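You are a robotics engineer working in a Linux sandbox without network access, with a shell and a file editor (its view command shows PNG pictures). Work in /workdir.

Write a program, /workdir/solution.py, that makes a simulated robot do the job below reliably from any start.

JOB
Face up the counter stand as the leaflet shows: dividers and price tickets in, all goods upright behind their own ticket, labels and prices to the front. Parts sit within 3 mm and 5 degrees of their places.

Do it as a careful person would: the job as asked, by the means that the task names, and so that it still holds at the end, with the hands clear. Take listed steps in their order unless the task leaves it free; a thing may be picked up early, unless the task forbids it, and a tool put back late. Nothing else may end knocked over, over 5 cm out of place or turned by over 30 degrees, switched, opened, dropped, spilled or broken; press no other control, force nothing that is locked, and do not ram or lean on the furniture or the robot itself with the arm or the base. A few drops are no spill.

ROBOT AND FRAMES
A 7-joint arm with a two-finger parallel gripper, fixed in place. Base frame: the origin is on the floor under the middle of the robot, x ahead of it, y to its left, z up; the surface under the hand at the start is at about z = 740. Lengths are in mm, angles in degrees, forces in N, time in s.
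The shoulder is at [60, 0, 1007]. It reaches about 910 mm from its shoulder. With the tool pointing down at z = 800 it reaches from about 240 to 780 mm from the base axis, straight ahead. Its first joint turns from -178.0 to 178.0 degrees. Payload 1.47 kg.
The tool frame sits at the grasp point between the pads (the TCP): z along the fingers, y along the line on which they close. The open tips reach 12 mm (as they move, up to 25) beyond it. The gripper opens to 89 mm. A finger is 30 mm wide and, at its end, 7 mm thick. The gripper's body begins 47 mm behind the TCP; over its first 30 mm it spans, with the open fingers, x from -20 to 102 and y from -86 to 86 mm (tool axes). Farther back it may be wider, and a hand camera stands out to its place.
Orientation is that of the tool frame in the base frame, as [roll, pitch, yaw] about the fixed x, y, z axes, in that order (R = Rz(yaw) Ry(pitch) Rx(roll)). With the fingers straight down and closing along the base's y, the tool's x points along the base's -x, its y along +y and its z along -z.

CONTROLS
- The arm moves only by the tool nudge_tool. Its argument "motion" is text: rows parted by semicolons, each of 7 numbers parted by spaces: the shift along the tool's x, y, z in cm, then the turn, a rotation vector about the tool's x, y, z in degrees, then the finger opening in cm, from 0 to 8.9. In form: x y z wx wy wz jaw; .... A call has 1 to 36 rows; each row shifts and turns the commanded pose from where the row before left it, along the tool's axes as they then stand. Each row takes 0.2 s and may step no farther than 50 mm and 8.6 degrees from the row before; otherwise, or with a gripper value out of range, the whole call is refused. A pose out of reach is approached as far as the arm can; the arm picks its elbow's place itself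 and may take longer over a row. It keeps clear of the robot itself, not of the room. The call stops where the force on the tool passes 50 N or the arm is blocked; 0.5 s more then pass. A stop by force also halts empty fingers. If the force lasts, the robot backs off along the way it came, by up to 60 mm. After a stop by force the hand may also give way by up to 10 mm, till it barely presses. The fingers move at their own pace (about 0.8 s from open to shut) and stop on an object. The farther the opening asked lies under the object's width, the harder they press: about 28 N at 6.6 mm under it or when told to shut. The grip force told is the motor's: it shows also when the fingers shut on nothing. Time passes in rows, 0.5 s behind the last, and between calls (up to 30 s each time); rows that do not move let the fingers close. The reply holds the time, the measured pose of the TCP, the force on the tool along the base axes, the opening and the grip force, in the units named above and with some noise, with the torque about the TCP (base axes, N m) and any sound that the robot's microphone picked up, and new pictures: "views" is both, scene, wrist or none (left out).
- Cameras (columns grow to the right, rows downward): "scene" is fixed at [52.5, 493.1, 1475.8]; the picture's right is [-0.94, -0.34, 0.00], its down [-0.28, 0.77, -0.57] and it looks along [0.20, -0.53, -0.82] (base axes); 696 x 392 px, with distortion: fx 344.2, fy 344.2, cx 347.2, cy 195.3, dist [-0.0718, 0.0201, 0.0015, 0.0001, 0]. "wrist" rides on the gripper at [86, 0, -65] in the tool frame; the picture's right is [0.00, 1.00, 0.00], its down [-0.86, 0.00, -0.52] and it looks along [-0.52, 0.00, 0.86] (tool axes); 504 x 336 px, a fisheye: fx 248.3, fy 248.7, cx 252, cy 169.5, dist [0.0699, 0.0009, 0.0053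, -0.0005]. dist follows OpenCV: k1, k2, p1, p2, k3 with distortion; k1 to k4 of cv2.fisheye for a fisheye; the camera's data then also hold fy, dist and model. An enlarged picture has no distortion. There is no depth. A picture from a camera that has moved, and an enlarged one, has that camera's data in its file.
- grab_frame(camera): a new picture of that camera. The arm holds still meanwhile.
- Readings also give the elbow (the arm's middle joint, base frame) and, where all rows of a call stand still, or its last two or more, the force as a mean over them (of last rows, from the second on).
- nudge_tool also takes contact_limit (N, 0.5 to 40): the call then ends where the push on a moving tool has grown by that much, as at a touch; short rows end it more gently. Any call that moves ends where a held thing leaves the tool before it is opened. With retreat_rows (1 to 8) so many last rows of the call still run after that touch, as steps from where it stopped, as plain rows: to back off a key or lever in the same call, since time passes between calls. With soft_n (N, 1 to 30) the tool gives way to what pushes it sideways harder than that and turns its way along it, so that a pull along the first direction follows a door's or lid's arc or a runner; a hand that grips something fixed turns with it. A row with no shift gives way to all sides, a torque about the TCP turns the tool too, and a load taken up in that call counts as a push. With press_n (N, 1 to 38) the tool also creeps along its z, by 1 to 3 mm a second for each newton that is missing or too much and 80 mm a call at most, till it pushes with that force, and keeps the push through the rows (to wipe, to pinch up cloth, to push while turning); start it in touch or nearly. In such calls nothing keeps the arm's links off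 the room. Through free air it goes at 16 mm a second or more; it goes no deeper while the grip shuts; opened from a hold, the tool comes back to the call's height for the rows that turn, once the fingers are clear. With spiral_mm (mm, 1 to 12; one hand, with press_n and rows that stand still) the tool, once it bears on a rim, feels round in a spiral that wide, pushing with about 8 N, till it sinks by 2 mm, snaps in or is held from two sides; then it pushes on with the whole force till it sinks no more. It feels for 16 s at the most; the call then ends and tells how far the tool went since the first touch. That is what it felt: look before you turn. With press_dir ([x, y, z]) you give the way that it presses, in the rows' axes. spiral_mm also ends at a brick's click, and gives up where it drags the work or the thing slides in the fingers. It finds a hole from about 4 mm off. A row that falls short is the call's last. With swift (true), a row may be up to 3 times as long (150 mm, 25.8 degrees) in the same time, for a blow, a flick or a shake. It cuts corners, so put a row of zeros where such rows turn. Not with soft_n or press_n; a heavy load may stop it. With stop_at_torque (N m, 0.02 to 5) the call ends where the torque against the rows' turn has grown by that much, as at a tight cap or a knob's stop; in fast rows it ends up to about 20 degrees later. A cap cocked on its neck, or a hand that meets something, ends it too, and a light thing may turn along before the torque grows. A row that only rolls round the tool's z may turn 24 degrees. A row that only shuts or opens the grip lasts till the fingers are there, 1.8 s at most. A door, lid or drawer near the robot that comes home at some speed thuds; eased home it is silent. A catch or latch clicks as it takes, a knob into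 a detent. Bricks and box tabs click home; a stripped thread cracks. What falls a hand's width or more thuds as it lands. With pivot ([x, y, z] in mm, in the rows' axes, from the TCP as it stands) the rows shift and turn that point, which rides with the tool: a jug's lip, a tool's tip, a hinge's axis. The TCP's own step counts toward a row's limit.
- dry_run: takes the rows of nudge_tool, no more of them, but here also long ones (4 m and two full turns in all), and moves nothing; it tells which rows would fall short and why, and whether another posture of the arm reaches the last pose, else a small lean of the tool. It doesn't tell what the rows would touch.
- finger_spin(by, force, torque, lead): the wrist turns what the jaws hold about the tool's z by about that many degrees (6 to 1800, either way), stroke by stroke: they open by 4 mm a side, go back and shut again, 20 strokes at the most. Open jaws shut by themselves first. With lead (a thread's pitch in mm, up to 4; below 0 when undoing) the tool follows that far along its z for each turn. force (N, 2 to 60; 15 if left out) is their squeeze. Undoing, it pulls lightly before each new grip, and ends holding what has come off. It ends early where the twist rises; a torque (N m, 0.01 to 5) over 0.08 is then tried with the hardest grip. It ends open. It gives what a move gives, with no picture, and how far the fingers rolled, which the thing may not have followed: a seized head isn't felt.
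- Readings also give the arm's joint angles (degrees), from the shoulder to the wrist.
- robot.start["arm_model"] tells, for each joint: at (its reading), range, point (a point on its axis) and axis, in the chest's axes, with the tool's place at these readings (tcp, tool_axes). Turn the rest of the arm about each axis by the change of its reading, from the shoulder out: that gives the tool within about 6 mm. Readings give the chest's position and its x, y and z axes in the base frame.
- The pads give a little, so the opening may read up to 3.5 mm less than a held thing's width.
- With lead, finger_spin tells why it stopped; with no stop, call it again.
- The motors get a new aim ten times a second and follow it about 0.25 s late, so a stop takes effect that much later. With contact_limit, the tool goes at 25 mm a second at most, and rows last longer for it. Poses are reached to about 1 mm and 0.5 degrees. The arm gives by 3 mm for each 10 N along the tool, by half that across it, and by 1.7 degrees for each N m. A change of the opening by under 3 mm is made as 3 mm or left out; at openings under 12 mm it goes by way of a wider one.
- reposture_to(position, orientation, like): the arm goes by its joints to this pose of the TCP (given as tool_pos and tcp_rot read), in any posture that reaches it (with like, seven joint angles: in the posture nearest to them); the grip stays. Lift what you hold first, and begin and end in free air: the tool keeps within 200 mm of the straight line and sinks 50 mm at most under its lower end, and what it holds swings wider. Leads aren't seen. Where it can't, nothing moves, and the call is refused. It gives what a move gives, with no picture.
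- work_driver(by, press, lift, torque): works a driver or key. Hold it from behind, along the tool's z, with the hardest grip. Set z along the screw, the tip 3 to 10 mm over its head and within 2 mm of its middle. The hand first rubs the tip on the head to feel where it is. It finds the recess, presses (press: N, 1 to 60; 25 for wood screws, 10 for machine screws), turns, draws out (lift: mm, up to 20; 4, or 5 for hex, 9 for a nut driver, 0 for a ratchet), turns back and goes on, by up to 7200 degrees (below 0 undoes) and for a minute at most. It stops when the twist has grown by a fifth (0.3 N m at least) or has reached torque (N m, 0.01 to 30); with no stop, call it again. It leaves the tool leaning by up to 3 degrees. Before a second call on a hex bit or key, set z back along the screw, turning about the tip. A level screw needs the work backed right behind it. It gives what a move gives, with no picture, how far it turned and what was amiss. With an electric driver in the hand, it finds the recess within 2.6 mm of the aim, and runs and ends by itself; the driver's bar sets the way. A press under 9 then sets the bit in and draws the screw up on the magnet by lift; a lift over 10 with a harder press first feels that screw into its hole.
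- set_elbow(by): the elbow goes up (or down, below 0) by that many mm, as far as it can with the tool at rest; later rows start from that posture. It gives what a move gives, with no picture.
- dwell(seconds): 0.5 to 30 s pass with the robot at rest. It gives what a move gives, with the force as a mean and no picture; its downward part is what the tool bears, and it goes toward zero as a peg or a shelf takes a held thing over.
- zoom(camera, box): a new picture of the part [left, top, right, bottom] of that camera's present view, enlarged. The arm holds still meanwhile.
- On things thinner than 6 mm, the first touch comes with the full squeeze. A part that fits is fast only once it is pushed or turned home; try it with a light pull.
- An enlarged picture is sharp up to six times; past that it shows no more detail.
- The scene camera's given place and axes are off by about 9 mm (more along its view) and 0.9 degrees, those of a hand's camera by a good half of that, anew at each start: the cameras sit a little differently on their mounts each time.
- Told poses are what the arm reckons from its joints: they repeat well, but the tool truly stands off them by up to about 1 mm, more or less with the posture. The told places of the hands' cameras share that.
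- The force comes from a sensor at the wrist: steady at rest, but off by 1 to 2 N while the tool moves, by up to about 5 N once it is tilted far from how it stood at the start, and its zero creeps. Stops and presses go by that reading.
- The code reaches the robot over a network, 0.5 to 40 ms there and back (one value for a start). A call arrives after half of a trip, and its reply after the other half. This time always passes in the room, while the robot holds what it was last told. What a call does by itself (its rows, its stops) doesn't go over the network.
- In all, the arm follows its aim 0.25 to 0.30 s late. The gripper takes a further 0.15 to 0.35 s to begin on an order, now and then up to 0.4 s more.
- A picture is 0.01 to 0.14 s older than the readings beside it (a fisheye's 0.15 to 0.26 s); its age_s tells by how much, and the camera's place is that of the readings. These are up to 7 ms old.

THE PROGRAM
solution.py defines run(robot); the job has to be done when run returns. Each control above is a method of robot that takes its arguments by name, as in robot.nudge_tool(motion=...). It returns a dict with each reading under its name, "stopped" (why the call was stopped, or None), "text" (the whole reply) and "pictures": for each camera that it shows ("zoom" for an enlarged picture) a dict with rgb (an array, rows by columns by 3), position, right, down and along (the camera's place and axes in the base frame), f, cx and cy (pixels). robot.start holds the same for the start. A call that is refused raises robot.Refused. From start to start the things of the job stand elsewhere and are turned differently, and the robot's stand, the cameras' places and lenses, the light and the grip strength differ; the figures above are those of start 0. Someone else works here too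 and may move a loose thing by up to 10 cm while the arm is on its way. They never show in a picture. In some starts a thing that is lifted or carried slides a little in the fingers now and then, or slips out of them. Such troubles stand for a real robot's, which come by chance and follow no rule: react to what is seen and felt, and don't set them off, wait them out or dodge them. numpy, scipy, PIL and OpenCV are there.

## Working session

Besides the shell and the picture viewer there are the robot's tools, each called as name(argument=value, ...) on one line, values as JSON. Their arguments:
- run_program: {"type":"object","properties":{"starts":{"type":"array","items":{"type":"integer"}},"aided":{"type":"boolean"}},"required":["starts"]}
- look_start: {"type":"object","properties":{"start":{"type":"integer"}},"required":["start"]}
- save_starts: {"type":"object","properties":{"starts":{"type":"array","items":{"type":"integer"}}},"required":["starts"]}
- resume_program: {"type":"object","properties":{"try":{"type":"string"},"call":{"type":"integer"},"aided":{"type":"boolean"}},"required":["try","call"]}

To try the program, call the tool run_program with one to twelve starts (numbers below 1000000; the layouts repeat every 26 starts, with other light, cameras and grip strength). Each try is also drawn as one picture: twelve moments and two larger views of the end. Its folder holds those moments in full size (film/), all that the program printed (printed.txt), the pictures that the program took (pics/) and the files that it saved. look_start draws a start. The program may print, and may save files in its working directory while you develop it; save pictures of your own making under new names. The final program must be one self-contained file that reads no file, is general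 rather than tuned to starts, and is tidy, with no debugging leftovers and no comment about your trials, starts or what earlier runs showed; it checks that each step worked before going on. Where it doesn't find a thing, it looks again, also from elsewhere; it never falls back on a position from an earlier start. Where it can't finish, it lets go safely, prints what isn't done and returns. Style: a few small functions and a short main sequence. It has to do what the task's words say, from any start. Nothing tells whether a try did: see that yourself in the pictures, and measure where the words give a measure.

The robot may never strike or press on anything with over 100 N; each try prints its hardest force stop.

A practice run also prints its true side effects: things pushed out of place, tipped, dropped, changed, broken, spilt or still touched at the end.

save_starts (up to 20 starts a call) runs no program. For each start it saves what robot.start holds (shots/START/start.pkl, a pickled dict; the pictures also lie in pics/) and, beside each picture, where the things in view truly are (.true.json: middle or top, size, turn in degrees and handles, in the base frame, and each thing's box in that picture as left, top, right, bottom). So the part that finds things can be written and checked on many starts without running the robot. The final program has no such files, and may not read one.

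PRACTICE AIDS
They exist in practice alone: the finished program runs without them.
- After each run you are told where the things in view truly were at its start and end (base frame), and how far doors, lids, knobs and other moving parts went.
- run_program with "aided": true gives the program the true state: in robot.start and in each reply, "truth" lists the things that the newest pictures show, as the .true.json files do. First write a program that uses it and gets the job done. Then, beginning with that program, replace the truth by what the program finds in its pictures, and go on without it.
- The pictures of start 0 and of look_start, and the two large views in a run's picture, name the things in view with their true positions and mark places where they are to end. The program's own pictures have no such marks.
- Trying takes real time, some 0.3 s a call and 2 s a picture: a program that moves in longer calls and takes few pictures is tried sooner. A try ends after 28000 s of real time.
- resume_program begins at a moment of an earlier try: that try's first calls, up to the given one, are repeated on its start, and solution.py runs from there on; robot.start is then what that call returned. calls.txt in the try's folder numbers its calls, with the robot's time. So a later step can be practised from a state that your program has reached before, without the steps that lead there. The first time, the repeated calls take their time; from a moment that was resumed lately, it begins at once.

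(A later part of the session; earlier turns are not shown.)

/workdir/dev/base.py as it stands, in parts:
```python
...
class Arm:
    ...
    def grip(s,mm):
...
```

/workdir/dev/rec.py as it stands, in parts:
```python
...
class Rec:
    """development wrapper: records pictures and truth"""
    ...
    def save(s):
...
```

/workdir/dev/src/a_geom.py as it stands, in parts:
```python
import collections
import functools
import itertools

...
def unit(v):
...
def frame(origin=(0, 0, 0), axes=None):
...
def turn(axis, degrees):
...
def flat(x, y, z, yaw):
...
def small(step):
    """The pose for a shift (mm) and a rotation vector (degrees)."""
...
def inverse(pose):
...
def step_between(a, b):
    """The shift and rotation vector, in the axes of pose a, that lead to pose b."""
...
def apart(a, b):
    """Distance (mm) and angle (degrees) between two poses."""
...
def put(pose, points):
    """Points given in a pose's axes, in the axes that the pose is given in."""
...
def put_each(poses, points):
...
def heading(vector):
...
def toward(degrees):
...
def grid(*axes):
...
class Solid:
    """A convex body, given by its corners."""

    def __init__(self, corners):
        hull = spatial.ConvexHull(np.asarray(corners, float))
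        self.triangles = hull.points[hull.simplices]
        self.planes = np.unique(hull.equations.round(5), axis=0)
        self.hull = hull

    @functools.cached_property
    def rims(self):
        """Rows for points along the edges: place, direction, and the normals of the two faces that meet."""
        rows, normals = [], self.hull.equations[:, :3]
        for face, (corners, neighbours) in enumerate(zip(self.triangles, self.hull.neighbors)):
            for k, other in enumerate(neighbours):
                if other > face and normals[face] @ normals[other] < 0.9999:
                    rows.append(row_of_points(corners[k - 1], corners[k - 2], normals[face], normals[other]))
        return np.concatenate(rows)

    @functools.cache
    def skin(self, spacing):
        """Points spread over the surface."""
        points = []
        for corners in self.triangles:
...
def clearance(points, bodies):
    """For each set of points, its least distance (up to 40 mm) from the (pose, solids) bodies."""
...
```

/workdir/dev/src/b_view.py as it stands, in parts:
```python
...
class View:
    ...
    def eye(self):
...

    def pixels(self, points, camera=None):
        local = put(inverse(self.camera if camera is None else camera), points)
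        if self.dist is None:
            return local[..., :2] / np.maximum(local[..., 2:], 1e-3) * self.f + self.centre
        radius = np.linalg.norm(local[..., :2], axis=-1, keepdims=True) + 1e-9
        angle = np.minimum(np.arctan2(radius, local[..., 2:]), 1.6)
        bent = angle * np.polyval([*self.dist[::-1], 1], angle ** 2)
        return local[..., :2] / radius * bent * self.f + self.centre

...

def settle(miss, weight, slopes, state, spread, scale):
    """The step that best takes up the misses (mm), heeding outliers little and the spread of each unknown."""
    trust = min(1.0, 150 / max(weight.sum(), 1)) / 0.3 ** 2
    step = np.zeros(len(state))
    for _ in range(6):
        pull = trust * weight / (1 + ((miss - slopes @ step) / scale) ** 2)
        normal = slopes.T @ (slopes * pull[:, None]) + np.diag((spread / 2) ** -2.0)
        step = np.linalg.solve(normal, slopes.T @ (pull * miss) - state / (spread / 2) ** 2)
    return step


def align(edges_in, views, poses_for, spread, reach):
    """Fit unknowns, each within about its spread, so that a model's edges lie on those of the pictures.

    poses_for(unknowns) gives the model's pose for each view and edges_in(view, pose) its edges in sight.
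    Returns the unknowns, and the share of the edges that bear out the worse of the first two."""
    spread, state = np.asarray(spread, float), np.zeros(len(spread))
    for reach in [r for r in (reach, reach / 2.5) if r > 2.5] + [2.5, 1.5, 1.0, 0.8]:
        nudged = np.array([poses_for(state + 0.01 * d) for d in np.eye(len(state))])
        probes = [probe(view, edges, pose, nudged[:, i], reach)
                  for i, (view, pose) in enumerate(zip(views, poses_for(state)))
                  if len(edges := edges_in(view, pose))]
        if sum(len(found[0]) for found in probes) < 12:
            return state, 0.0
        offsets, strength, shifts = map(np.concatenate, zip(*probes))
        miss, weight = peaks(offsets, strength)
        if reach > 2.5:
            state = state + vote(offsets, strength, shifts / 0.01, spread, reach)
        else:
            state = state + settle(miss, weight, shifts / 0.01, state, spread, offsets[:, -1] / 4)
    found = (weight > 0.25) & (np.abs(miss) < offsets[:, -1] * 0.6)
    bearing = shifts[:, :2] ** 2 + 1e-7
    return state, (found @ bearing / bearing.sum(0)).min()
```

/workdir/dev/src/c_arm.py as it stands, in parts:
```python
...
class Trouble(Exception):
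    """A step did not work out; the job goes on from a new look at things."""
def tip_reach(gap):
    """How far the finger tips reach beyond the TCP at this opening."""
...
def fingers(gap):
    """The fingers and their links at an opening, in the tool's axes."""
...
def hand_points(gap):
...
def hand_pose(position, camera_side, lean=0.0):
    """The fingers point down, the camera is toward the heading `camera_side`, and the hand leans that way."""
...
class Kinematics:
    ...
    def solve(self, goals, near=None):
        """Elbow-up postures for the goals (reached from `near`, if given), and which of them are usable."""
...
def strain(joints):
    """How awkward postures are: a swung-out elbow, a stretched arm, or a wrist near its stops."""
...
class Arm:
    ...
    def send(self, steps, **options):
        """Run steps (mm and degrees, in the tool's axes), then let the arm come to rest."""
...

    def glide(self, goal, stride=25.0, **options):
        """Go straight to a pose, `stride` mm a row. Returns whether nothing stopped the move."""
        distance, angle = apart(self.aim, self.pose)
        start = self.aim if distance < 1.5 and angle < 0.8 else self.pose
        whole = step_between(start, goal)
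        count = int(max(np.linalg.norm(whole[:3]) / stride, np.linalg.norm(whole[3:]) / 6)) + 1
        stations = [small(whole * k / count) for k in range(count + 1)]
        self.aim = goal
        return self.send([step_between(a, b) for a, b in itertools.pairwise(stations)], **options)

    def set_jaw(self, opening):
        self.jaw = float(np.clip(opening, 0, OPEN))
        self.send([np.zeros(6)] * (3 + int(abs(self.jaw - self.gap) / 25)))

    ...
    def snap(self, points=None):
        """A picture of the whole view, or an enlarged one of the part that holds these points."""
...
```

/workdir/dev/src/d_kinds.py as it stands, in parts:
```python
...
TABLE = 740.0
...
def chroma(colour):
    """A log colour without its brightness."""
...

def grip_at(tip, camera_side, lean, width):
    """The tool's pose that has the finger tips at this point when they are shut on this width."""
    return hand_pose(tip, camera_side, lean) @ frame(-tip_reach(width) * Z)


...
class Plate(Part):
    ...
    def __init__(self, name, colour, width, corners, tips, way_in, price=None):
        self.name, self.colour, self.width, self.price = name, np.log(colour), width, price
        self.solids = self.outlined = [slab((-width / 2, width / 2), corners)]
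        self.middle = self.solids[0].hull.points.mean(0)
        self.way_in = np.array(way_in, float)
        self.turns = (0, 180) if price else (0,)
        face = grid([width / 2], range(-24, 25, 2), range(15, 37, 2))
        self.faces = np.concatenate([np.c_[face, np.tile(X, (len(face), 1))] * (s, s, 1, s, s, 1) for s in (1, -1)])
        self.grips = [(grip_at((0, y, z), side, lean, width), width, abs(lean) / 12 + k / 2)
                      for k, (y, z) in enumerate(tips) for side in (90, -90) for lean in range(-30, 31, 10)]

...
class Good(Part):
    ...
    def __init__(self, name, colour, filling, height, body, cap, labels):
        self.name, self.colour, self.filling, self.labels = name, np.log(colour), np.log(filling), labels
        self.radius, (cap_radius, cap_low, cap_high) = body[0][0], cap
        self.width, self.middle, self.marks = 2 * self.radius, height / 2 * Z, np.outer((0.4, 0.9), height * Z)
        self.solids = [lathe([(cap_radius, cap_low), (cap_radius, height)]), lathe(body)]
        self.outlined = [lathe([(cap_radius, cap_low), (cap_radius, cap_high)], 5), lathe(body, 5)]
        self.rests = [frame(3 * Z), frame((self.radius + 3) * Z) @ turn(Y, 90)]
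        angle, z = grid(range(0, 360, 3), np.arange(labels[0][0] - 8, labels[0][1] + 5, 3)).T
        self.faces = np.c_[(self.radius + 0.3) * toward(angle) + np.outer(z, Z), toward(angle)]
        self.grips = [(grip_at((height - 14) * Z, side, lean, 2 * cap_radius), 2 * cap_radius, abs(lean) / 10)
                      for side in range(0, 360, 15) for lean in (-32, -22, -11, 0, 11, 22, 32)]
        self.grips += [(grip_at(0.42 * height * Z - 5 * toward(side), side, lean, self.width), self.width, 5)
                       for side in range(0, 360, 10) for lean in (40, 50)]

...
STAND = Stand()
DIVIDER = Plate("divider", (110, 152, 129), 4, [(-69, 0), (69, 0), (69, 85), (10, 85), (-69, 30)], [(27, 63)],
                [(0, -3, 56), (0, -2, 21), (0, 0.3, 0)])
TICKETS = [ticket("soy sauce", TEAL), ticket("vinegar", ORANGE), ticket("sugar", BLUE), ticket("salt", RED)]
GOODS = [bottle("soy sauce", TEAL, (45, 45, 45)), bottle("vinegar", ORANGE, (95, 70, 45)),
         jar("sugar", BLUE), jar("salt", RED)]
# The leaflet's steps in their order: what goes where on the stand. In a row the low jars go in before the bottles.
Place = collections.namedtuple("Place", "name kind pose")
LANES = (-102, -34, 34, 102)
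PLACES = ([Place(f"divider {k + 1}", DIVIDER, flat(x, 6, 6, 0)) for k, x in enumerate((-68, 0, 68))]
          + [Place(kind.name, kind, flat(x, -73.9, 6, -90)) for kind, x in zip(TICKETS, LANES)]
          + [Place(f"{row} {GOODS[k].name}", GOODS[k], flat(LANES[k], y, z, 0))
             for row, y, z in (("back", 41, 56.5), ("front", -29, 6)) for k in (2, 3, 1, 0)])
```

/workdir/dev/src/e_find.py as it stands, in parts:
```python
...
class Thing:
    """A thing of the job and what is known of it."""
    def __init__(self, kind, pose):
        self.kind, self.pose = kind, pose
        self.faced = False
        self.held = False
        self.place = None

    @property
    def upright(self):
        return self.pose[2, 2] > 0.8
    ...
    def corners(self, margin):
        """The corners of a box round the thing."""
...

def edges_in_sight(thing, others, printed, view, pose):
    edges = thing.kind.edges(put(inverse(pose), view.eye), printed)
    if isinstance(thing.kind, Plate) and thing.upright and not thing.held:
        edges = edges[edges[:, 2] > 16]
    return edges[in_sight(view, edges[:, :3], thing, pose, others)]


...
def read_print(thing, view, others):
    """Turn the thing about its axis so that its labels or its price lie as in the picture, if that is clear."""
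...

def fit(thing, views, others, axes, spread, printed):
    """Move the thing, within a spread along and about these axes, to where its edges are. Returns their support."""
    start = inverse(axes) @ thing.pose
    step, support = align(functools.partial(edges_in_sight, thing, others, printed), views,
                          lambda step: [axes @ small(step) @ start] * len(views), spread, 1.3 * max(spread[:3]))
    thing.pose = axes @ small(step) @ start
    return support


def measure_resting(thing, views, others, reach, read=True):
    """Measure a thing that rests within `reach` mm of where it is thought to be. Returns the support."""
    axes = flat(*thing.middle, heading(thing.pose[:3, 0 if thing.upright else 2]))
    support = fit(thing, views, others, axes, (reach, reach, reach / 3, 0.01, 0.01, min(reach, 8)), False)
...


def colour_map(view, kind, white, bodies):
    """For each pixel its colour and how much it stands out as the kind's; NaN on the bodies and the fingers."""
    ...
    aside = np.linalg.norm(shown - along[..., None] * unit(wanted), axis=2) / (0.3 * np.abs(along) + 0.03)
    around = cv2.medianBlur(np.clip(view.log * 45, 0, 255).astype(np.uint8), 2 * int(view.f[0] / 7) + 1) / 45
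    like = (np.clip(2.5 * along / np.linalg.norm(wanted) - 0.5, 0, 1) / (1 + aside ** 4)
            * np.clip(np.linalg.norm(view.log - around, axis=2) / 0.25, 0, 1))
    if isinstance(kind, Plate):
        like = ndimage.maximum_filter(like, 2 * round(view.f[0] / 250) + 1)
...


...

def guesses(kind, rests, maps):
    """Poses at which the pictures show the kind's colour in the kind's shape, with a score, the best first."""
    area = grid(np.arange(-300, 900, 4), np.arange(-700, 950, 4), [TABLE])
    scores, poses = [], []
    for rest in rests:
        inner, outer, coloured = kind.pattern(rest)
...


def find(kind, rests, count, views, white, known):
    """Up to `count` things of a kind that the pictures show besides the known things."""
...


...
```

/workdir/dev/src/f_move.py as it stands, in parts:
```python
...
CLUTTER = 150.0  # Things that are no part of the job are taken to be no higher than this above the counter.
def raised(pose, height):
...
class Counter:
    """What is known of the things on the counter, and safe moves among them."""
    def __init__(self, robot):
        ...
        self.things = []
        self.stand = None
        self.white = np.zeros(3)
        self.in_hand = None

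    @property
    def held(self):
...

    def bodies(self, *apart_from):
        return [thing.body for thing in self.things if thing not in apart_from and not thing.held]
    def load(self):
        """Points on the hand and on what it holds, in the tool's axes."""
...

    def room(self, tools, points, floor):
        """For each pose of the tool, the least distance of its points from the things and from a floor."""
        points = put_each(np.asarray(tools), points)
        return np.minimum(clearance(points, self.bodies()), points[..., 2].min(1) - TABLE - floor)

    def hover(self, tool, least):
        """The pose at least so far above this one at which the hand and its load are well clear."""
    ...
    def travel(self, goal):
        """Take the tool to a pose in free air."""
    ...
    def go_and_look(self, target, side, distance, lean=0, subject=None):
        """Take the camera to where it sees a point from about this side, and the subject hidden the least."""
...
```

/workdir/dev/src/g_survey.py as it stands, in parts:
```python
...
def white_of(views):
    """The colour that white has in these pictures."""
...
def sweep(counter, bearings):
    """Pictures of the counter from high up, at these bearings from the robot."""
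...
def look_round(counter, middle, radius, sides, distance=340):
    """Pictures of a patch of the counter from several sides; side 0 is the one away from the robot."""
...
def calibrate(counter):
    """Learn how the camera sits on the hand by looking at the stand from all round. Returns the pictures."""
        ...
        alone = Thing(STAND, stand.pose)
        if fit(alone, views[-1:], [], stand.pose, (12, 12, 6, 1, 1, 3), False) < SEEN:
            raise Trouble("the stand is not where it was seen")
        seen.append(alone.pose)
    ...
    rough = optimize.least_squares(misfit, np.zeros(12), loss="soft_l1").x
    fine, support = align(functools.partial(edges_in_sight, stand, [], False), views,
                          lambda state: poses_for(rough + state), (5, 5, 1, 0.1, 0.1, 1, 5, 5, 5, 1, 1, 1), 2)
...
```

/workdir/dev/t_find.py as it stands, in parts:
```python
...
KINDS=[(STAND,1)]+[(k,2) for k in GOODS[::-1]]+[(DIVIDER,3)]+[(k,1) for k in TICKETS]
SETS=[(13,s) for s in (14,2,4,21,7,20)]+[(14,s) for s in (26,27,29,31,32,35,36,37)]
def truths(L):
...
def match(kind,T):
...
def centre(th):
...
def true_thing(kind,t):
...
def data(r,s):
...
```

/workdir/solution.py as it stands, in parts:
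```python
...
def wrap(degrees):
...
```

```bash
cd /workdir/dev; python - <<'E'
p='/workdir/dev/src/e_find.py'; s=open(p).read()
i=s.index('def find(')
s=s[:i]+'''def find(kind, views, white, known, reach=8):
    """The likeliest thing of a kind that the pictures show besides the known things, and its merit."""
    alike = [thing.body for thing in known if unit(chroma(thing.kind.colour)) @ unit(chroma(kind.colour)) > 0.9]
    bodies = [thing.body for thing in known]
    maps = [(view, colour_map(view, kind, white, alike)) for view in views]
    best = (0.0, None)
    for score, pose in itertools.islice(guesses(kind, maps), 7):
        thing = Thing(kind, pose)
        merit = score ** 2 * measure_resting(thing, views, bodies, reach, read=False)
        if merit > best[0] and clearance(put(thing.pose, kind.marks)[None], bodies)[0] > 5:
            best = (merit, thing)
    return best


FOUND = 0.1
SEEN = 0.5
'''
s=s.replace("def guesses(kind, rests, maps):","def guesses(kind, maps):").replace("for rest in rests:","for rest in kind.rests:")
open(p,'w').write(s)
p='/workdir/dev/src/b_view.py'; s=open(p).read()
i=s.index('def settle('); j=s.index('def align(')
s=s[:i]+'''def settle(miss, weight, slopes, state, spread, scale):
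    """The step that best takes up the misses (mm), heeding outliers little and the spread of each unknown.

    Blur makes all things look a little thicker or thinner, which is solved for on the side."""
    slopes, state, spread = np.c_[slopes, scale], np.r_[state, 0], np.r_[spread, 2]
    trust = min(1.0, 100 / max(weight.sum(), 1)) / np.maximum(scale, 0.3) ** 2
    step = np.zeros(len(state))
    for _ in range(6):
        pull = trust * weight / (1 + ((miss - slopes @ step) / scale) ** 2)
        normal = slopes.T @ (slopes * pull[:, None]) + np.diag((spread / 2) ** -2.0)
        step = np.linalg.solve(normal, slopes.T @ (pull * miss) - state / (spread / 2) ** 2)
    return step[:-1]


'''+s[j:]
open(p,'w').write(s)
E
cat > t2.py <<'E'
from t_find import *
def show(m,th,T):
    if th is None: return f' -'
    tt=match(th.kind,T); d=[np.linalg.norm(centre(th)-t['centre']) for t in tt]; j=int(np.argmin(d))
    ok=d[j]<12 and (tt[j]['tilt']<45)==th.upright
    return f' {m*100:.0f}'+('' if th.upright else 'L')+(f'[{d[j]:.0f}]' if ok else f'!!{d[j]:.0f}')
for r,s in SETS[int(sys.argv[1])::2]:
    t0=time.time(); W,T,white=data(r,s); o=f'{s}:'
    o+=show(*max((find(STAND,[v],white,[],18) for v in W('survey',M=np.eye(4))),key=lambda p:p[0]),T)
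    known=[true_thing(STAND,match(STAND,T)[0])]
    for kind,n in KINDS[1:]:
        o+=' |'
        for k in range(n):
            m,th=find(kind,W('close','cal') if kind in TICKETS else W('survey','close'),white,known); o+=show(m,th,T)
            if th: known.append(th)
    o+=' || extra'
    for kind,n in KINDS[1:]:
        m,th=find(kind,W('close','cal') if kind in TICKETS else W('survey','close'),white,known); o+=f' {m*100:.0f}'
    print(o,f'{time.time()-t0:.0f}s',flush=True)
E
export OMP_NUM_THREADS=1; python t2.py 0 > o1.txt & python t2.py 1 > o2.txt; wait; cat o1.txt o2.txt
```

```text
Still running in the background as job /tmp/bash_jobs.1000/aaca730bacb4 (pid 2737).
```

```bash
cd /workdir/dev; sleep 20; cat o1.txt o2.txt; free -m
```

```text
14: 13[4] | 33[3] 17[6] | 41[2] 36[1] | 54L[2] 19[2] | 21L[2] 20[1] | 36[0] 36[2] 30[1] | 12[2] | 46[1] | 64[1] | 40[2] || extra 9 9 9 0 7 2 23 20 13 89s
4: 31[6] | 51[3] 15L!!155 | 44[1] 32[2] | 37L[2] 11[3] | 34L[1] 24[2] | 52[1] 44[1] 40[2] | 36[1] | 50[1] | 76[1] | 46[1] || extra 9 15 9 1 11 0 18 31 23 96s
7: 25[6] | 33[2] 27[5] | 39[2] 36[1] | 47L[1] 21[2] | 27L[3] 20[3] | 41[2] 38[2] 38[2] | 20[3] | 41[2] | 46[2] | 47[2] || extra 9 8 8 0 16 0 30 24 31 89s
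26: 31!!13 | 43[3] 21L!!134 | 39[2] 34[3] | 35L[4] 18[2] | 37[2] 23L[4] | 48[2] 45[2] 45[2] | 24[2] | 46[2] | 75[2] | 49[2] || extra 21 21 7 1 25 3 14 19 18 96s
29: 16[9] | 40[3] 18[5] | 46[3] 43[2] | 49L[3] 27[2] | 25[1] 19L[2] | 25[1] 24[1] 25[1] | 16[2] | 40[2] | 64[1] | 60[1] || extra 8 7 8 0 13 2 22 15 29 111s
32: 36[10] | 27[2] 25[3] | 39[1] 35[3] | 38L[1] 21[2] | 31L[1] 16[1] | 55[1] 54[1] 51[2] | 36[0] | 52[2] | 47[1] | 59[0] || extra 13 9 7 1 27 4 13 25 22 92s
2: 18[6] | 26[2] 23[4] | 42[1] 35[3] | 46L[1] 14L!!97 | 19L[3] 14[3] | 39[2] 32[2] 26[2] | 12[3] | 31[3] | 42[1] | 62[2] || extra 12 4 17 0 2 2 18 22 19 85s
21: 23!!15 | 27[6] 25[3] | 32[2] 30[1] | 36L[2] 18[2] | 23L[1] 16[1] | 54[0] 46[1] 42[1] | 31[2] | 39[2] | 54[1] | 53[1] || extra 9 4 1 1 12 3 20 17 15 86s
20: 23!!15 | 31[2] 26[4] | 50[2] 31[4] | 49L[4] 24[3] | 26L[2] 26[3] | 47[3] 48[3] 53[3] | 15[3] | 37[3] | 61[3] | 52[3] || extra 15 27 8 1 15 3 12 19 28 90s
27: 15[6] | 39[2] 20[2] | 44[4] 36[2] | 51L[3] 30[0] | 27L[2] 24[2] | 38[2] 36[2] 24[1] | 17[1] | 46[1] | 62[1] | 41[2] || extra 9 7 6 0 18 4 18 31 24 94s
31: 32[9] | 35[3] 21[6] | 42[3] 36[1] | 37L[2] 17[2] | 29L[3] 20[2] | 49[2] 46[1] 40[2] | 18[2] | 52[1] | 69[1] | 53[1] || extra 6 8 4 0 22 1 21 21 18 99s
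35: 24[10] | 33[2] 23[2] | 32[3] 32[1] | 35L[2] 16[2] | 24L[3] 12[2] | 46[1] 50[1] 48[3] | 35[2] | 50[1] | 64[2] | 50[1] || extra 9 10 8 1 17 0 22 23 19 91s
               total        used        free      shared  buff/cache   available
Mem:            3984         662        3139          13         403        3321
Swap:              0           0           0
```

```bash
cd /workdir/dev; python - <<'E'
p='/workdir/dev/src/e_find.py'; s=open(p).read()
i=s.index('def measure_resting('); j=s.index('def colour_map(')
s=s[:i]+'''def measure_resting(thing, views, others, reach):
    """Measure a thing that rests within `reach` mm of where it is thought to be. Returns the support."""
    axes = flat(*thing.middle, heading(thing.pose[:3, 0 if thing.upright else 2]))
    rolls = 0.01 if thing.upright or not thing.faced else 6
    turns = 0.01 if isinstance(thing.kind, Good) and thing.upright and not thing.faced else min(reach + 2, 8)
    return fit(thing, views, others, axes, (reach, reach, reach / 3, rolls, 0.01, turns))


'''+s[j:]
s=s.replace("measure_resting(thing, views, bodies, reach, read=False)","measure_resting(thing, views, bodies, reach)")
s=s.replace("def fit(thing, views, others, axes, spread, printed):","def fit(thing, views, others, axes, spread):")
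s=s.replace("functools.partial(edges_in_sight, thing, others, printed)","functools.partial(edges_in_sight, thing, others)")
s=s.replace("def edges_in_sight(thing, others, printed, view, pose):","def edges_in_sight(thing, others, view, pose):")
s=s.replace("view.eye), printed)","view.eye), thing.faced)")
s=s.replace("""        self.place = None

""","""        self.place = None
        self.views = []

""",1)
s=s.replace("""        merit = score ** 2 * measure_resting(thing, views, bodies, reach)
""","""        merit = score ** 2 * measure_resting(thing, views, bodies, reach) * (1 if thing.upright else 0.65)
""")
s=s.replace("FOUND = 0.1","FOUND = 0.07")
s=s.replace('''    around = cv2.medianBlur(np.clip(view.log * 45, 0, 255).astype(np.uint8), 2 * int(view.f[0] / 7) + 1) / 45
    like = (np.clip(2.5 * along / np.linalg.norm(wanted) - 0.5, 0, 1) / (1 + aside ** 4)
            * np.clip(np.linalg.norm(view.log - around, axis=2) / 0.25, 0, 1))
''','''    like = np.clip(2.5 * along / np.linalg.norm(wanted) - 0.5, 0, 1) / (1 + aside ** 4) * view.standing_out
''')
s=s.replace("area = grid(np.arange(-300, 900, 4), np.arange(-700, 950, 4), [TABLE])","area = grid(np.arange(-300, 950, 4), np.arange(-900, 900, 4), [TABLE])\n    area = area[np.hypot(area[:, 0] - 60, area[:, 1]) < 880]")
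open(p,'w').write(s)

p='/workdir/dev/src/b_view.py'; s=open(p).read()
s=s.replace('''    def pixels(self, points, camera=None):''','''    @functools.cached_property
    def standing_out(self):
        """For each pixel, from 0 to 1, how much it differs from its wider surroundings."""
        around = cv2.medianBlur(np.clip(self.log * 45, 0, 255).astype(np.uint8), 2 * int(min(self.f[0] / 7, 120)) + 1)
        return np.clip(np.linalg.norm(self.log - around / 45, axis=2) / 0.25, 0, 1)

    def pixels(self, points, camera=None):''')
open(p,'w').write(s)

p='/workdir/dev/src/c_arm.py'; s=open(p).read()
i=s.index('    def glide('); j=s.index('    def set_jaw(')
s=s[:i]+'''    def glide(self, *goals, stride=25.0, **options):
        """Go straight from pose to pose, `stride` mm a row. Returns whether nothing stopped the move."""
        distance, angle = apart(self.aim, self.pose)
        stations = [self.aim if distance < 1.5 and angle < 0.8 else self.pose]
        for goal in goals:
            start, whole = stations[-1], step_between(stations[-1], goal)
            count = int(max(np.linalg.norm(whole[:3]) / stride, np.linalg.norm(whole[3:]) / 6)) + 1
            stations += [start @ small(whole * k / count) for k in range(1, count + 1)]
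        self.aim = goals[-1]
        return self.send([step_between(a, b) for a, b in itertools.pairwise(stations)], **options)

'''+s[j:]
open(p,'w').write(s)

p='/workdir/dev/src/d_kinds.py'; s=open(p).read()
s=s.replace("[(0, -3, 56), (0, -2, 21), (0, 0.3, 0)]","[(0, -3, 56), (0, 0.3, 22), (0, 0.3, 0)]")
open(p,'w').write(s)

p='/workdir/dev/src/f_move.py'; s=open(p).read()
s=s.replace('''        self.in_hand = None
''','''        self.in_hand = None
        self.spots = []
''')
s=s.replace('''    def room(self, tools, points, floor):''','''    def room(self, tools, points, floor, *apart_from):''').replace("clearance(points, self.bodies()), points","clearance(points, self.bodies(*apart_from)), points")
open(p,'w').write(s)

p='/workdir/dev/src/g_survey.py'; s=open(p).read()
s=s.replace("(12, 12, 6, 1, 1, 3), False)","(12, 12, 6, 1, 1, 3))").replace("edges_in_sight, stand, [], False)","edges_in_sight, stand, [])")
s+='''

def find_stand(counter, views):
    """Set the stand where the best of these pictures shows it."""
    merit, seen = max((find(STAND, [view], counter.white, [], 18) for view in views), key=lambda pair: pair[0])
    if merit < FOUND:
        raise Trouble("the stand was not found")
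    counter.set_stand(flat(*seen.pose[:2, 3], counter.stand.pose[2, 3], heading(seen.pose[:3, 0])))


def add_missing(counter, kinds, views):
    """Add the things of these kinds that the job lacks, as far as the pictures show them."""
    for kind in kinds:
        for _ in range(sum(place.kind is kind for place in PLACES) - len(counter.of_kind(kind))):
            merit, thing = find(kind, views, counter.white, counter.things)
            if merit > FOUND:
                counter.things.append(thing)


def survey(counter):
    """Find the stand, learn the camera's place, and find all that is to go in."""
    wide = sweep(counter, (-15, 18, 51, 84))
    counter.white = white_of(wide)
    find_stand(counter, wide)
    counter.things = [counter.stand]
    near = calibrate(counter)
    for view in wide + near:
        view.camera = view.told @ counter.arm.mount
    front = put(counter.stand.pose, (0, -70, 30))
    close = look_round(counter, front, 190, (-140, 140, 0))
    add_missing(counter, GOODS[::-1] + [DIVIDER], wide + close)
    add_missing(counter, TICKETS, near + close)
'''
open(p,'w').write(s)

p='/workdir/dev/src/f_move.py'; s=open(p).read()
s=s.replace("self.stand = None","self.stand = Thing(STAND, frame(TABLE * Z))")
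s=s.replace('''    def bodies(self''','''    def of_kind(self, kind):
        return [thing for thing in self.things if thing.kind is kind]

    def set_stand(self, pose):
        """Take the stand, with all that is in it, to be at this pose."""
        for thing in self.things:
            if thing.place and not thing.held:
                thing.pose = pose @ inverse(self.stand.pose) @ thing.pose
        self.stand.pose = pose

    def bodies(self''')
open(p,'w').write(s)
E
cat > src/h_hand.py <<'E'
# ---------------------------------------------------------------- close looks

def measure(counter, thing, view, reach):
    """Measure a resting thing in a new picture, along with the last ones if it has not moved. Tells if it is there."""
    others = counter.bodies(thing) + ([counter.held.body] if counter.held else [])
    before = thing.pose
    if measure_resting(thing, [view], others, reach) < SEEN:
        thing.pose = before
        return False
    thing.views = thing.views[-1:] * (apart(before, thing.pose)[0] < 4) + [view]
    if len(thing.views) > 1:
        measure_resting(thing, thing.views, others, 3)
    return True


def measure_stand(counter, view, reach=8):
    """Measure the stand in a picture. Tells whether it is there."""
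    seen = Thing(STAND, counter.stand.pose)
    others = counter.bodies(counter.stand) + ([counter.held.body] if counter.held else [])
    if fit(seen, [view], others, seen.pose, (reach, reach, 0.01, 0.01, 0.01, reach / 3)) < SEEN:
        return False
    counter.set_stand(seen.pose)
    return True


def measure_held(counter, view):
    """Measure how the held thing sits in the fingers. Tells whether it is there."""
    thing, tool = counter.held, counter.arm.pose
    rolls = 3 if isinstance(thing.kind, Good) else 0.5
    for slide in (2, 8):
        thing.pose = tool @ counter.in_hand
        if fit(thing, [view], [], tool @ frame(12 * Z), (slide, 1, slide, 1, 1.5 * slide, rolls)) > SEEN:
            counter.in_hand = inverse(tool) @ thing.pose
            return True
    return False


def inspect(counter, thing):
    """Look closely at a thing till its place and the way that it faces are known."""
    shoulder = counter.arm.kinematics.shoulder
    first = heading(-counter.stand.pose[:3, 1]) if thing.place else heading(thing.middle - shoulder)
    if isinstance(thing.kind, Plate):
        first = heading(thing.pose[:3, 0]) + 35
    misses = 0
    for way in (0, 150, -100, 70):
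        counter.go_and_look(thing.middle, first + way, 230, 15, thing)
        view = counter.arm.snap(thing.corners(75 if thing.place else 15))
        if thing.place and not measure_stand(counter, view):
            raise Trouble("the stand is not where it was")
        if measure(counter, thing, view, 8):
            read_print(thing, view, counter.bodies(thing))
            if (thing.faced or len(thing.kind.turns) == 1) and measure(counter, thing, view, 2):
                return
        elif (misses := misses + 1) == 2:
            break
    raise Trouble(f"the {thing.kind.name} is not where it was")


# ---------------------------------------------------------------- choosing a grip

Move = collections.namedtuple("Move", "grip width place goal")
SLACK = 12  # The fingers open so much wider than what they take or leave.


def awkwardness(counter, thing, poses, grips):
    """The cost of coming down on the thing, at each pose with its grip; infinite where that cannot be done."""
    kinematics = counter.arm.kinematics
    tools, widths = poses @ np.array([grip.pose for grip in grips]), np.array([grip.width for grip in grips])
    costs = np.where(tools[:, 2, 2] < -0.55, 0.0, np.inf)
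    if np.isfinite(costs).any():
        joints, usable = kinematics.solve(tools[costs == 0])
        above, clear = kinematics.solve(raised(tools[costs == 0], 70), joints)
        costs[costs == 0] = np.where(usable & clear, np.maximum(strain(joints), strain(above)), np.inf)
    known = spatial.ConvexHull(np.concatenate([other.corners(25)[:, :2] for other in counter.things]
                                              + [[kinematics.shoulder[:2]]])).equations
    for width in set(widths[np.isfinite(costs)]):
        some, points = np.isfinite(costs) & (widths == width), hand_points(round(width + SLACK))
        room = np.min([counter.room(raised(tools[some], up), points, 5, thing) for up in (0, 20, 45)], 0)
        points = put_each(tools[some], points[::5])
        astray = np.minimum((points[..., :2] @ known[:, :2].T + known[:, 2]).max(2), TABLE + CLUTTER - points[..., 2])
        costs[some] += np.where(room > 1.5, np.maximum(8 - room, 0) / 1.5 + np.maximum(astray.max(1), 0) / 6, np.inf)
    return costs


def plan(counter, thing, place):
    """The easiest move of a thing to its place, or else to a free spot from which it can be moved there."""
    grips = thing.kind.grips
    taking = awkwardness(counter, thing, thing.pose, grips) + [grip.cost for grip in grips]
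    leaving = awkwardness(counter, thing, counter.stand.pose @ place.pose, grips)
    best = np.argmin(taking + leaving)
    if np.isfinite(taking + leaving)[best] and (thing.upright or not counter.spots):
        return Move(grips[best].pose, grips[best].width, place, None)
    free = [spot for spot in counter.spots if clearance(np.array([[spot + 30 * Z]]), counter.bodies(thing))[0] > 35]
    options = [(k, flat(*spot, yaw)) for k in np.argsort(taking)[:6] if np.isfinite(taking[k])
               for spot in free for yaw in range(0, 360, 20)] if isinstance(thing.kind, Good) else []
    if options:
        costs = awkwardness(counter, thing, np.array([goal for _, goal in options]), [grips[k] for k, _ in options])
        costs += [taking[k] for k, _ in options]
        for index in np.argsort(costs)[:min(12, np.isfinite(costs).sum())]:
            k, goal = options[index]
            if np.isfinite(awkwardness(counter, thing, goal, grips) + leaving).any():
                return Move(grips[k].pose, grips[k].width, None, goal)
    raise Trouble(f"no grip takes the {thing.kind.name} to its place")


# ---------------------------------------------------------------- taking and leaving

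def lower(arm, tool, limit):
    """Go over a pose and down to it, the last bit slowly. Returns how far above it a touch stopped the tool."""
    height = arm.pose[2, 3] - tool[2, 3]
    if height < 8 or arm.glide(raised(tool, height), raised(tool, 6), stride=5, contact_limit=limit):
        arm.glide(tool, stride=1.5, contact_limit=limit)
    return arm.pose[2, 3] - tool[2, 3] if arm.reading["stopped"] else 0.0


def rise(counter):
    """Go straight up till the hand and its load are clear."""
    counter.arm.glide(counter.hover(counter.arm.pose, 0), stride=12)


def take(counter, thing, move):
    arm = counter.arm
    arm.set_jaw(move.width + SLACK)
    counter.travel(counter.hover(thing.pose @ move.grip, 35))
    if not measure(counter, thing, arm.snap(thing.corners(12)), 5):
        raise Trouble(f"the {thing.kind.name} has moved")
    if lower(arm, thing.pose @ move.grip, 5) > 1:
        raise Trouble(f"the fingers met something at the {thing.kind.name}")
    arm.set_jaw(0)
    if isinstance(thing.kind, Good) and thing.upright and not thing.place:
        counter.spots.append(thing.pose[:3, 3])
    thing.held, thing.views, counter.in_hand = True, [], inverse(arm.pose) @ thing.pose
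    arm.glide(raised(arm.pose, 25), stride=5)
    rise(counter)
    check_hold(counter)


def check_hold(counter, extra=()):
    """Take a picture of the held thing, and of some more points, and make sure that it is still held."""
    arm, thing = counter.arm, counter.held
    thing.pose = arm.pose @ counter.in_hand
    view = arm.snap(np.concatenate([thing.corners(8), *extra]))
    if not measure_held(counter, view):
        raise Trouble(f"the {thing.kind.name} is not in the fingers")
    return view


def leave(counter, move):
    """Set the held thing down at the move's place or goal, looking before each leg of the way in."""
    arm, thing = counter.arm, counter.held

    def goal():
        return counter.stand.pose @ move.place.pose if move.place else move.goal

    def tool(offset):
        return goal() @ frame(offset) @ inverse(counter.in_hand)

    counter.travel(counter.hover(tool(thing.kind.way_in[0]), 0))
    for offset in thing.kind.way_in:
        view = check_hold(counter, [put(goal(), grid((-70, 70), (-70, 70), [0]))])
        if move.place and not measure_stand(counter, view, 5):
            raise Trouble("the stand is not where it was")
        short = lower(arm, tool(offset), 7)
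        if short > (0 if offset[2] else 2):
            raise Trouble(f"the {thing.kind.name} met something on its way in")
    arm.set_jaw(move.width + SLACK - 2)
    thing.pose, thing.held, thing.place = goal(), False, move.place
    rise(counter)


# ---------------------------------------------------------------- the job

def sits(counter, thing, place):
    distance, angle = apart(counter.stand.pose @ place.pose, thing.pose)
    return distance < 2.2 and angle < 3.5


def fill(counter, place):
    """Bring a thing of the right kind to a place and see that it sits there. Tells whether it does."""
    goal = counter.stand.pose @ place.pose
    for _ in range(6):
        try:
            thing = min((thing for thing in counter.of_kind(place.kind) if thing.place in (None, place)),
                        key=lambda thing: np.linalg.norm(thing.middle - goal[:3, 3]) + 500 * (not thing.upright))
            inspect(counter, thing)
            if sits(counter, thing, place):
                return True
            move = plan(counter, thing, place)
            take(counter, thing, move)
            leave(counter, move)
        except Trouble as trouble:
            print(f"{place.name}: {trouble}")
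            raise
    return False
E
python - <<'E'
p='/workdir/dev/src/d_kinds.py'; s=open(p).read()
s=s.replace('''def grip_at(tip, camera_side, lean, width):
    """The tool's pose that has the finger tips at this point when they are shut on this width."""
    return hand_pose(tip, camera_side, lean) @ frame(-tip_reach(width) * Z)
''','''Grip = collections.namedtuple("Grip", "pose width cost")


def grip_at(tip, camera_side, lean, width, cost):
    """The grip that has the finger tips at this point when they are shut on this width."""
    return Grip(hand_pose(tip, camera_side, lean) @ frame(-tip_reach(width) * Z), width, cost)
''')
s=s.replace("[(grip_at((0, y, z), side, lean, width), width, abs(lean) / 12 + k / 2)","[grip_at((0, y, z), side, lean, width, abs(lean) / 12 + k / 2)")
s=s.replace("[(grip_at((height - 14) * Z, side, lean, 2 * cap_radius), 2 * cap_radius, abs(lean) / 10)","[grip_at((height - 14) * Z, side, lean, 2 * cap_radius, abs(lean) / 10)")
s=s.replace("[(grip_at(0.42 * height * Z - 5 * toward(side), side, lean, self.width), self.width, 5)","[grip_at(0.42 * height * Z - 5 * toward(side), side, lean, self.width, 5)")
s=s.replace('''Place = collections.namedtuple("Place", "name kind pose")
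''','''Place = dataclasses.make_dataclass("Place", ["name", "kind", "pose"], eq=False)
''')
open(p,'w').write(s)
p='/workdir/dev/src/a_geom.py'; s=open(p).read()
s=s.replace("import collections\n","import collections\nimport dataclasses\n"); open(p,'w').write(s)
E
cat > t_plan.py <<'E'
# offline planner check on true layouts
from t_find import *
class R: Refused=Exception
def counter_for(s):
    r=R(); r.start=pickle.load(open(f'/workdir/shots/{s}/start.pkl','rb')); return Counter(r)
def setup(T,c):
    c.stand.pose=true_thing(STAND,match(STAND,T)[0]).pose; c.things=[c.stand]
    for k,n in KINDS[1:]:
        for t in match(k,T):
            th=true_thing(k,t)
            if not th.upright: th.pose=th.pose@turn(Z,180*(th.pose[2,1]<0))
            c.things.append(th)
if __name__=='__main__':
  for r,s in SETS[int(sys.argv[1])::2]:
    T=truths(load(r,s)); c=counter_for(0); setup(T,c); o=f'{s}:'; t0=time.time()
    for place in PLACES:
        goal=c.stand.pose@place.pose
        for _ in range(3):
            th=min((t for t in c.of_kind(place.kind) if t.place in (None,place)),key=lambda t:np.linalg.norm(t.middle-goal[:3,3])+500*(not t.upright))
            try: m=plan(c,th,place)
            except Trouble: o+=' FAIL('+place.name+')'; th.pose=goal; th.place=place; break
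            g=goal if m.place else m.goal; G=[Grip(m.grip,m.width,0)]
            a,b=awkwardness(c,th,th.pose,G)[0],awkwardness(c,th,g,G)[0]
            o+=f' {"" if m.place else "S"}{np.degrees(np.arccos(-m.grip[2,2])):.0f}:{a:.0f}+{b:.0f}'
            if isinstance(th.kind,Good) and th.upright: c.spots.append(th.pose[:3,3])
            th.pose=g; th.place=m.place
            if m.place: break
    print(o,f'{time.time()-t0:.0f}s',flush=True)
E
ls ../shots | head -3; export OMP_NUM_THREADS=1; python t_plan.py 0 > o1.txt & python t_plan.py 1 > o2.txt; wait; cat o1.txt o2.txt
```

```text
0
1
10
14: 0:0+0 0:0+0 0:0+0 0:0+0 0:1+0 0:1+0 0:0+0 0:0+0 0:0+0 0:0+0 0:0+0 0:0+0 11:0+3 S50:0+0 0:0+0 S50:0+0 0:0+0 13s
4: 0:0+0 0:0+0 0:0+0 0:0+0 0:1+0 0:1+0 0:0+0 0:0+0 0:0+0 11:0+0 0:0+0 0:0+0 22:0+3 S50:0+0 0:0+0 S50:1+0 0:0+0 12s
7: 0:0+0 0:0+0 0:0+0 0:0+0 0:1+0 0:1+0 0:0+0 0:0+0 0:0+0 0:0+0 0:0+0 0:0+0 0:0+2 S50:0+0 0:0+0 S50:0+0 0:0+0 13s
26: 0:0+0 0:0+0 0:0+0 0:1+0 0:1+0 0:2+0 0:0+0 0:0+0 0:0+0 0:0+0 0:0+0 0:0+0 0:0+2 S50:0+0 0:0+0 S50:1+0 0:0+0 14s
29: 0:0+0 0:0+0 0:0+0 0:0+0 0:0+0 0:0+0 0:0+0 0:0+0 0:0+0 11:0+0 0:0+0 0:0+0 22:0+3 S50:0+0 0:0+0 S50:1+0 0:0+0 13s
32: 0:0+0 0:0+0 0:0+0 0:0+0 0:0+0 0:0+0 0:0+0 11:0+0 11:0+0 11:0+1 11:0+0 0:0+0 22:0+4 S50:0+0 0:0+0 S50:0+0 0:0+0 11s
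36: 0:0+0 0:0+0 0:0+0 0:0+0 0:0+0 0:0+0 0:0+0 0:0+0 0:0+0 0:0+0 0:0+0 0:0+0 11:0+3 S50:0+0 0:0+0 S50:0+0 0:0+0 12s
2: 0:0+0 20:0+1 FAIL(divider 3) 0:0+0 0:0+0 10:0+1 20:0+3 22:0+0 S32:2+1 32:0+1 S22:0+0 22:0+0 0:1+0 S0:0+0 22:0+0 FAIL(front salt jar) S50:0+0 0:0+1 S50:0+0 11:0+0 19s
21: 10:0+0 10:0+0 10:0+0 0:0+0 0:0+0 0:0+0 0:0+0 22:0+0 22:3+0 32:0+0 S0:0+0 22:0+1 11:0+0 S22:0+0 22:0+3 S50:0+0 0:0+1 S50:0+0 11:1+0 11s
20: 0:0+0 0:0+0 0:1+0 0:1+0 0:2+0 0:2+0 0:1+0 0:0+0 0:0+0 0:0+0 0:0+0 0:0+0 0:0+2 S50:0+0 0:0+0 S50:0+0 0:0+0 14s
27: 0:0+0 0:0+0 0:0+0 0:0+0 0:0+0 0:1+0 0:0+0 0:0+0 0:0+0 0:0+0 0:0+0 0:0+0 11:0+3 S50:0+0 0:0+0 S50:0+0 0:0+0 13s
31: 0:0+0 0:0+0 0:0+0 0:0+0 0:0+0 0:0+0 0:0+0 0:0+0 0:0+0 11:0+0 0:0+0 0:0+0 22:0+3 S50:0+0 0:0+0 S50:1+0 0:0+0 13s
35: 10:0+0 10:0+0 10:0+0 0:0+0 0:0+0 0:0+0 0:0+0 11:0+0 11:1+3 32:0+0 S0:0+0 22:0+0 11:0+0 S22:0+0 22:0+3 S50:0+0 0:0+0 S50:0+0 11:1+0 13s
37: 0:0+0 0:0+0 0:0+0 0:0+0 0:0+0 0:0+0 0:0+0 0:0+0 0:0+0 0:0+0 11:0+0 0:0+0 11:0+3 S50:0+0 0:0+0 S50:0+0 0:0+0 12s
```

```bash
cd /workdir/dev; cat > spy.py <<'E'
# development only: logs what the program measures beside the truth
_LOG=open('log.txt','w'); _C=[None]; _R=[None]
np.set_printoptions(precision=1,suppress=True,linewidth=200)
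def say(*a): print(f'{_R[0].last["clock"]:6.0f} #{_R[0].n:<4d} p{len(_R[0].log)-1:<4d}',*a,file=_LOG,flush=True)
def _centre(th):
    P=np.concatenate([s.hull.points for s in th.kind.solids]); return put(th.pose,(P.min(0)+P.max(0))/2)
def _vs(th):
    T=[t for t in getattr(_R[0],'tr',[]) if all(x in t['name'] for x in th.kind.name.split())]
    if not T: return ''
    t=min(T,key=lambda t:np.linalg.norm(_centre(th)-t['centre'])); yaw=t['yaw']-90*('ticket' in th.kind.name)
    d=(_centre(th)-t['centre'])@turn(Z,yaw)[:3,:3]
    return f"err {d} yaw {wrap(heading(th.pose[:3,0])-yaw):.1f} tilt {np.degrees(np.arccos(min(1,th.pose[2,2]))):.1f}/{t['tilt']}"
_sup=[]
def _wrap(name,after):
    f=globals()[name]
    def g(*a,**k):
        if name not in ('fit',): _sup.clear()
        r=f(*a,**k); after(r,*a); return r
    globals()[name]=g
def _note(th): _R[0].log[-1].setdefault('fits',[]).append((th.kind.name,th.pose.copy(),th.held,th.faced))
def _s(): return ' '.join(f'{x:.2f}' for x in _sup)
_wrap('fit',lambda r,*a:_sup.append(r))
_wrap('measure',lambda r,c,th,*a:(say('  measure',th.kind.name,r,_s(),'faced'*th.faced,_vs(th)),_note(th)))
_wrap('measure_stand',lambda r,c,*a:(say('  stand',r,_s(),_vs(c.stand)),_note(c.stand)))
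_mv=[None]
def _held(r,c,*a):
    th=c.held or _mv[1]; say('  held',r,_s(),'gap',_R[0].last['finger_gap'],'slid',step_between(np.eye(4),c.in_hand@_mv[0].grip),_vs(th)); _note(th)
_wrap('measure_held',_held)
def _plan(r,c,th,place): _mv[:]=[r,th]; say('PLAN',place.name,'direct' if r.place else 'stage','lean',round(np.degrees(np.arccos(min(1,-r.grip[2,2])))),'side',round(heading(r.grip[:3,0])))
_wrap('plan',_plan)
_wrap('lower',lambda r,arm,tool,*a:say('  lower',round(r,1),'off',(arm.pose[:3,3]-tool[:3,3])@tool[:3,:3],step_between(tool,arm.pose)[3:],'F',arm.force,arm.reading['stopped'] or ''))
def _sits(r,c,th,place):
    if th.place: say('SITS',place.name,r,step_between(c.stand.pose@place.pose,th.pose))
_wrap('sits',_sits)
def _fromtruth(counter,kinds,views):
    T=[]
    for p in _R[0].log:
        for t in p['truth'] or []:
            if not any(t['name']==u['name'] and np.linalg.norm(np.subtract(t['centre'],u['centre']))<10 for u in T): T.append(t)
    for kind in kinds:
        for t in T:
            if all(x in t['name'] for x in kind.name.split()):
                P=np.concatenate([s.hull.points for s in kind.solids]); R=turn(Z,t['yaw']-90*('ticket' in kind.name)) if isinstance(kind,Plate) else np.eye(4)
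                if t['tilt']>45: R=turn(Z,t['yaw'])@turn(X,90)
                counter.things.append(Thing(kind,frame(np.add(t['centre'],(2,-2,0)))@R@frame(-(P.min(0)+P.max(0))/2)))
E
cat > x9.py <<'E'
add_missing=_fromtruth
def run(robot):
    robot=Rec(robot); _R[0]=robot; c=Counter(robot)
    try:
        survey(c); robot.log[0]['mount']=c.arm.mount
        for place in PLACES: fill(c,place)
    except Exception: print(traceback.format_exc()[-600:])
    robot.save()
E
cd ..; cat dev/src/*.py dev/rec.py dev/spy.py dev/x9.py > solution.py
```

```text
(no output)
```

run_program(starts=[27], aided=true)

```text
start 27: the program ran to its end; ended at 55 s after 42 calls; force stops 0; side effects: none; picture: runs/015_start27/film.png
truly, at the start (base frame, mm): counter stand middle [340.0, 484.0, 802.0], turned -53.0 degrees; lane divider middle [123.0, 368.0, 787.0], turned 47.0 degrees; lane divider middle [148.0, 394.0, 787.0], turned 47.0 degrees; lane divider middle [173.0, 420.0, 787.0], turned 47.0 degrees; soy sauce price ticket middle [308.0, 284.0, 764.0], turned -43.0 degrees; small soy sauce bottle middle [14.0, 580.0, 767.0], turned 45.0 degrees; small soy sauce bottle middle [527.0, 209.0, 819.0], turned 125.0 degrees; vinegar price ticket middle [213.0, 291.0, 764.0], turned -43.0 degrees; small vinegar bottle middle [81.0, 654.0, 819.0], turned -120.0 degrees; small vinegar bottle middle [453.0, 141.0, 767.0], turned -135.0 degrees; sugar price ticket middle [267.0, 240.0, 764.0], turned -43.0 degrees; small sugar jar middle [126.0, 590.0, 795.0], turned 91.0 degrees; small sugar jar middle [467.0, 268.0, 795.0], turned 175.0 degrees; salt price ticket middle [254.0, 335.0, 764.0], turned -43.0 degrees; small salt jar middle [22.0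, 713.0, 795.0], turned 85.0 degrees; small salt jar middle [586.0, 149.0, 795.0], turned -100.0 degrees
truly, at the end (base frame, mm): counter stand middle [340.0, 484.0, 802.0], turned -53.0 degrees; lane divider middle [123.0, 368.0, 787.0], turned 47.0 degrees; lane divider middle [148.0, 394.0, 787.0], turned 47.0 degrees; lane divider middle [173.0, 420.0, 787.0], turned 47.0 degrees; soy sauce price ticket middle [308.0, 284.0, 764.0], turned -43.0 degrees; small soy sauce bottle middle [14.0, 580.0, 767.0], turned 45.0 degrees; small soy sauce bottle middle [527.0, 209.0, 819.0], turned 125.0 degrees; vinegar price ticket middle [213.0, 291.0, 764.0], turned -43.0 degrees; small vinegar bottle middle [81.0, 654.0, 819.0], turned -120.0 degrees; small vinegar bottle middle [453.0, 141.0, 767.0], turned -135.0 degrees; sugar price ticket middle [267.0, 240.0, 764.0], turned -43.0 degrees; small sugar jar middle [126.0, 590.0, 795.0], turned 91.0 degrees; small sugar jar middle [467.0, 268.0, 795.0], turned 175.0 degrees; salt price ticket middle [254.0, 335.0, 764.0], turned -43.0 degrees; small salt jar middle [22.0, 713.0, 795.0], turned 85.0 degrees; small salt jar middle [586.0, 149.0, 795.0], turned -100.0 degrees
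                       ~~~~^^^^^^^^^
  File "solution.py", line 1255, in fill
    inspect(counter, thing)
    ~~~~~~~^^^^^^^^^^^^^^^^
  File "solution.py", line 1120, in inspect
    if measure(counter, thing, view, 8):
       ~~~~~~~^^^^^^^^^^^^^^^^^^^^^^^^^
  File "solution.py", line 1304, in g
    r=f(*a,**k); after(r,*a); return r
  File "solution.py", line 1080, in measure
    thing.views = thing.views[-1:] * (apart(before, thing.pose)[0] < 4) + [view]
                  ~~~~~~~~~~~~~~~~~^~~~~~~~~~~~~~~~~~~~~~~~~~~~~~~~~~~~
TypeError: can't multiply sequence by non-int of type 'numpy.bool'
```

```bash
cd /workdir; cat runs/015_start27/log.txt | cut -c1-170
```

```text
(no output)
```

```bash
cd /workdir; python - <<'E'
p='/workdir/dev/src/h_hand.py'; s=open(p).read()
s=s.replace("thing.views = thing.views[-1:] * (apart(before, thing.pose)[0] < 4) + [view]","earlier = [old for old in thing.views if old is not view and apart(before, thing.pose)[0] < 4]\n    thing.views = earlier[-1:] + [view]")
open(p,'w').write(s)
E
cat > dev/mk.sh <<'E'
cd /workdir; cat dev/src/*.py dev/rec.py dev/spy.py dev/${1:-x9}.py > solution.py; python -m pyflakes solution.py 2>/dev/null | head; python -c "import ast;ast.parse(open('solution.py').read())"; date
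E
sh dev/mk.sh
```

```text
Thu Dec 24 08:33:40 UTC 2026
```

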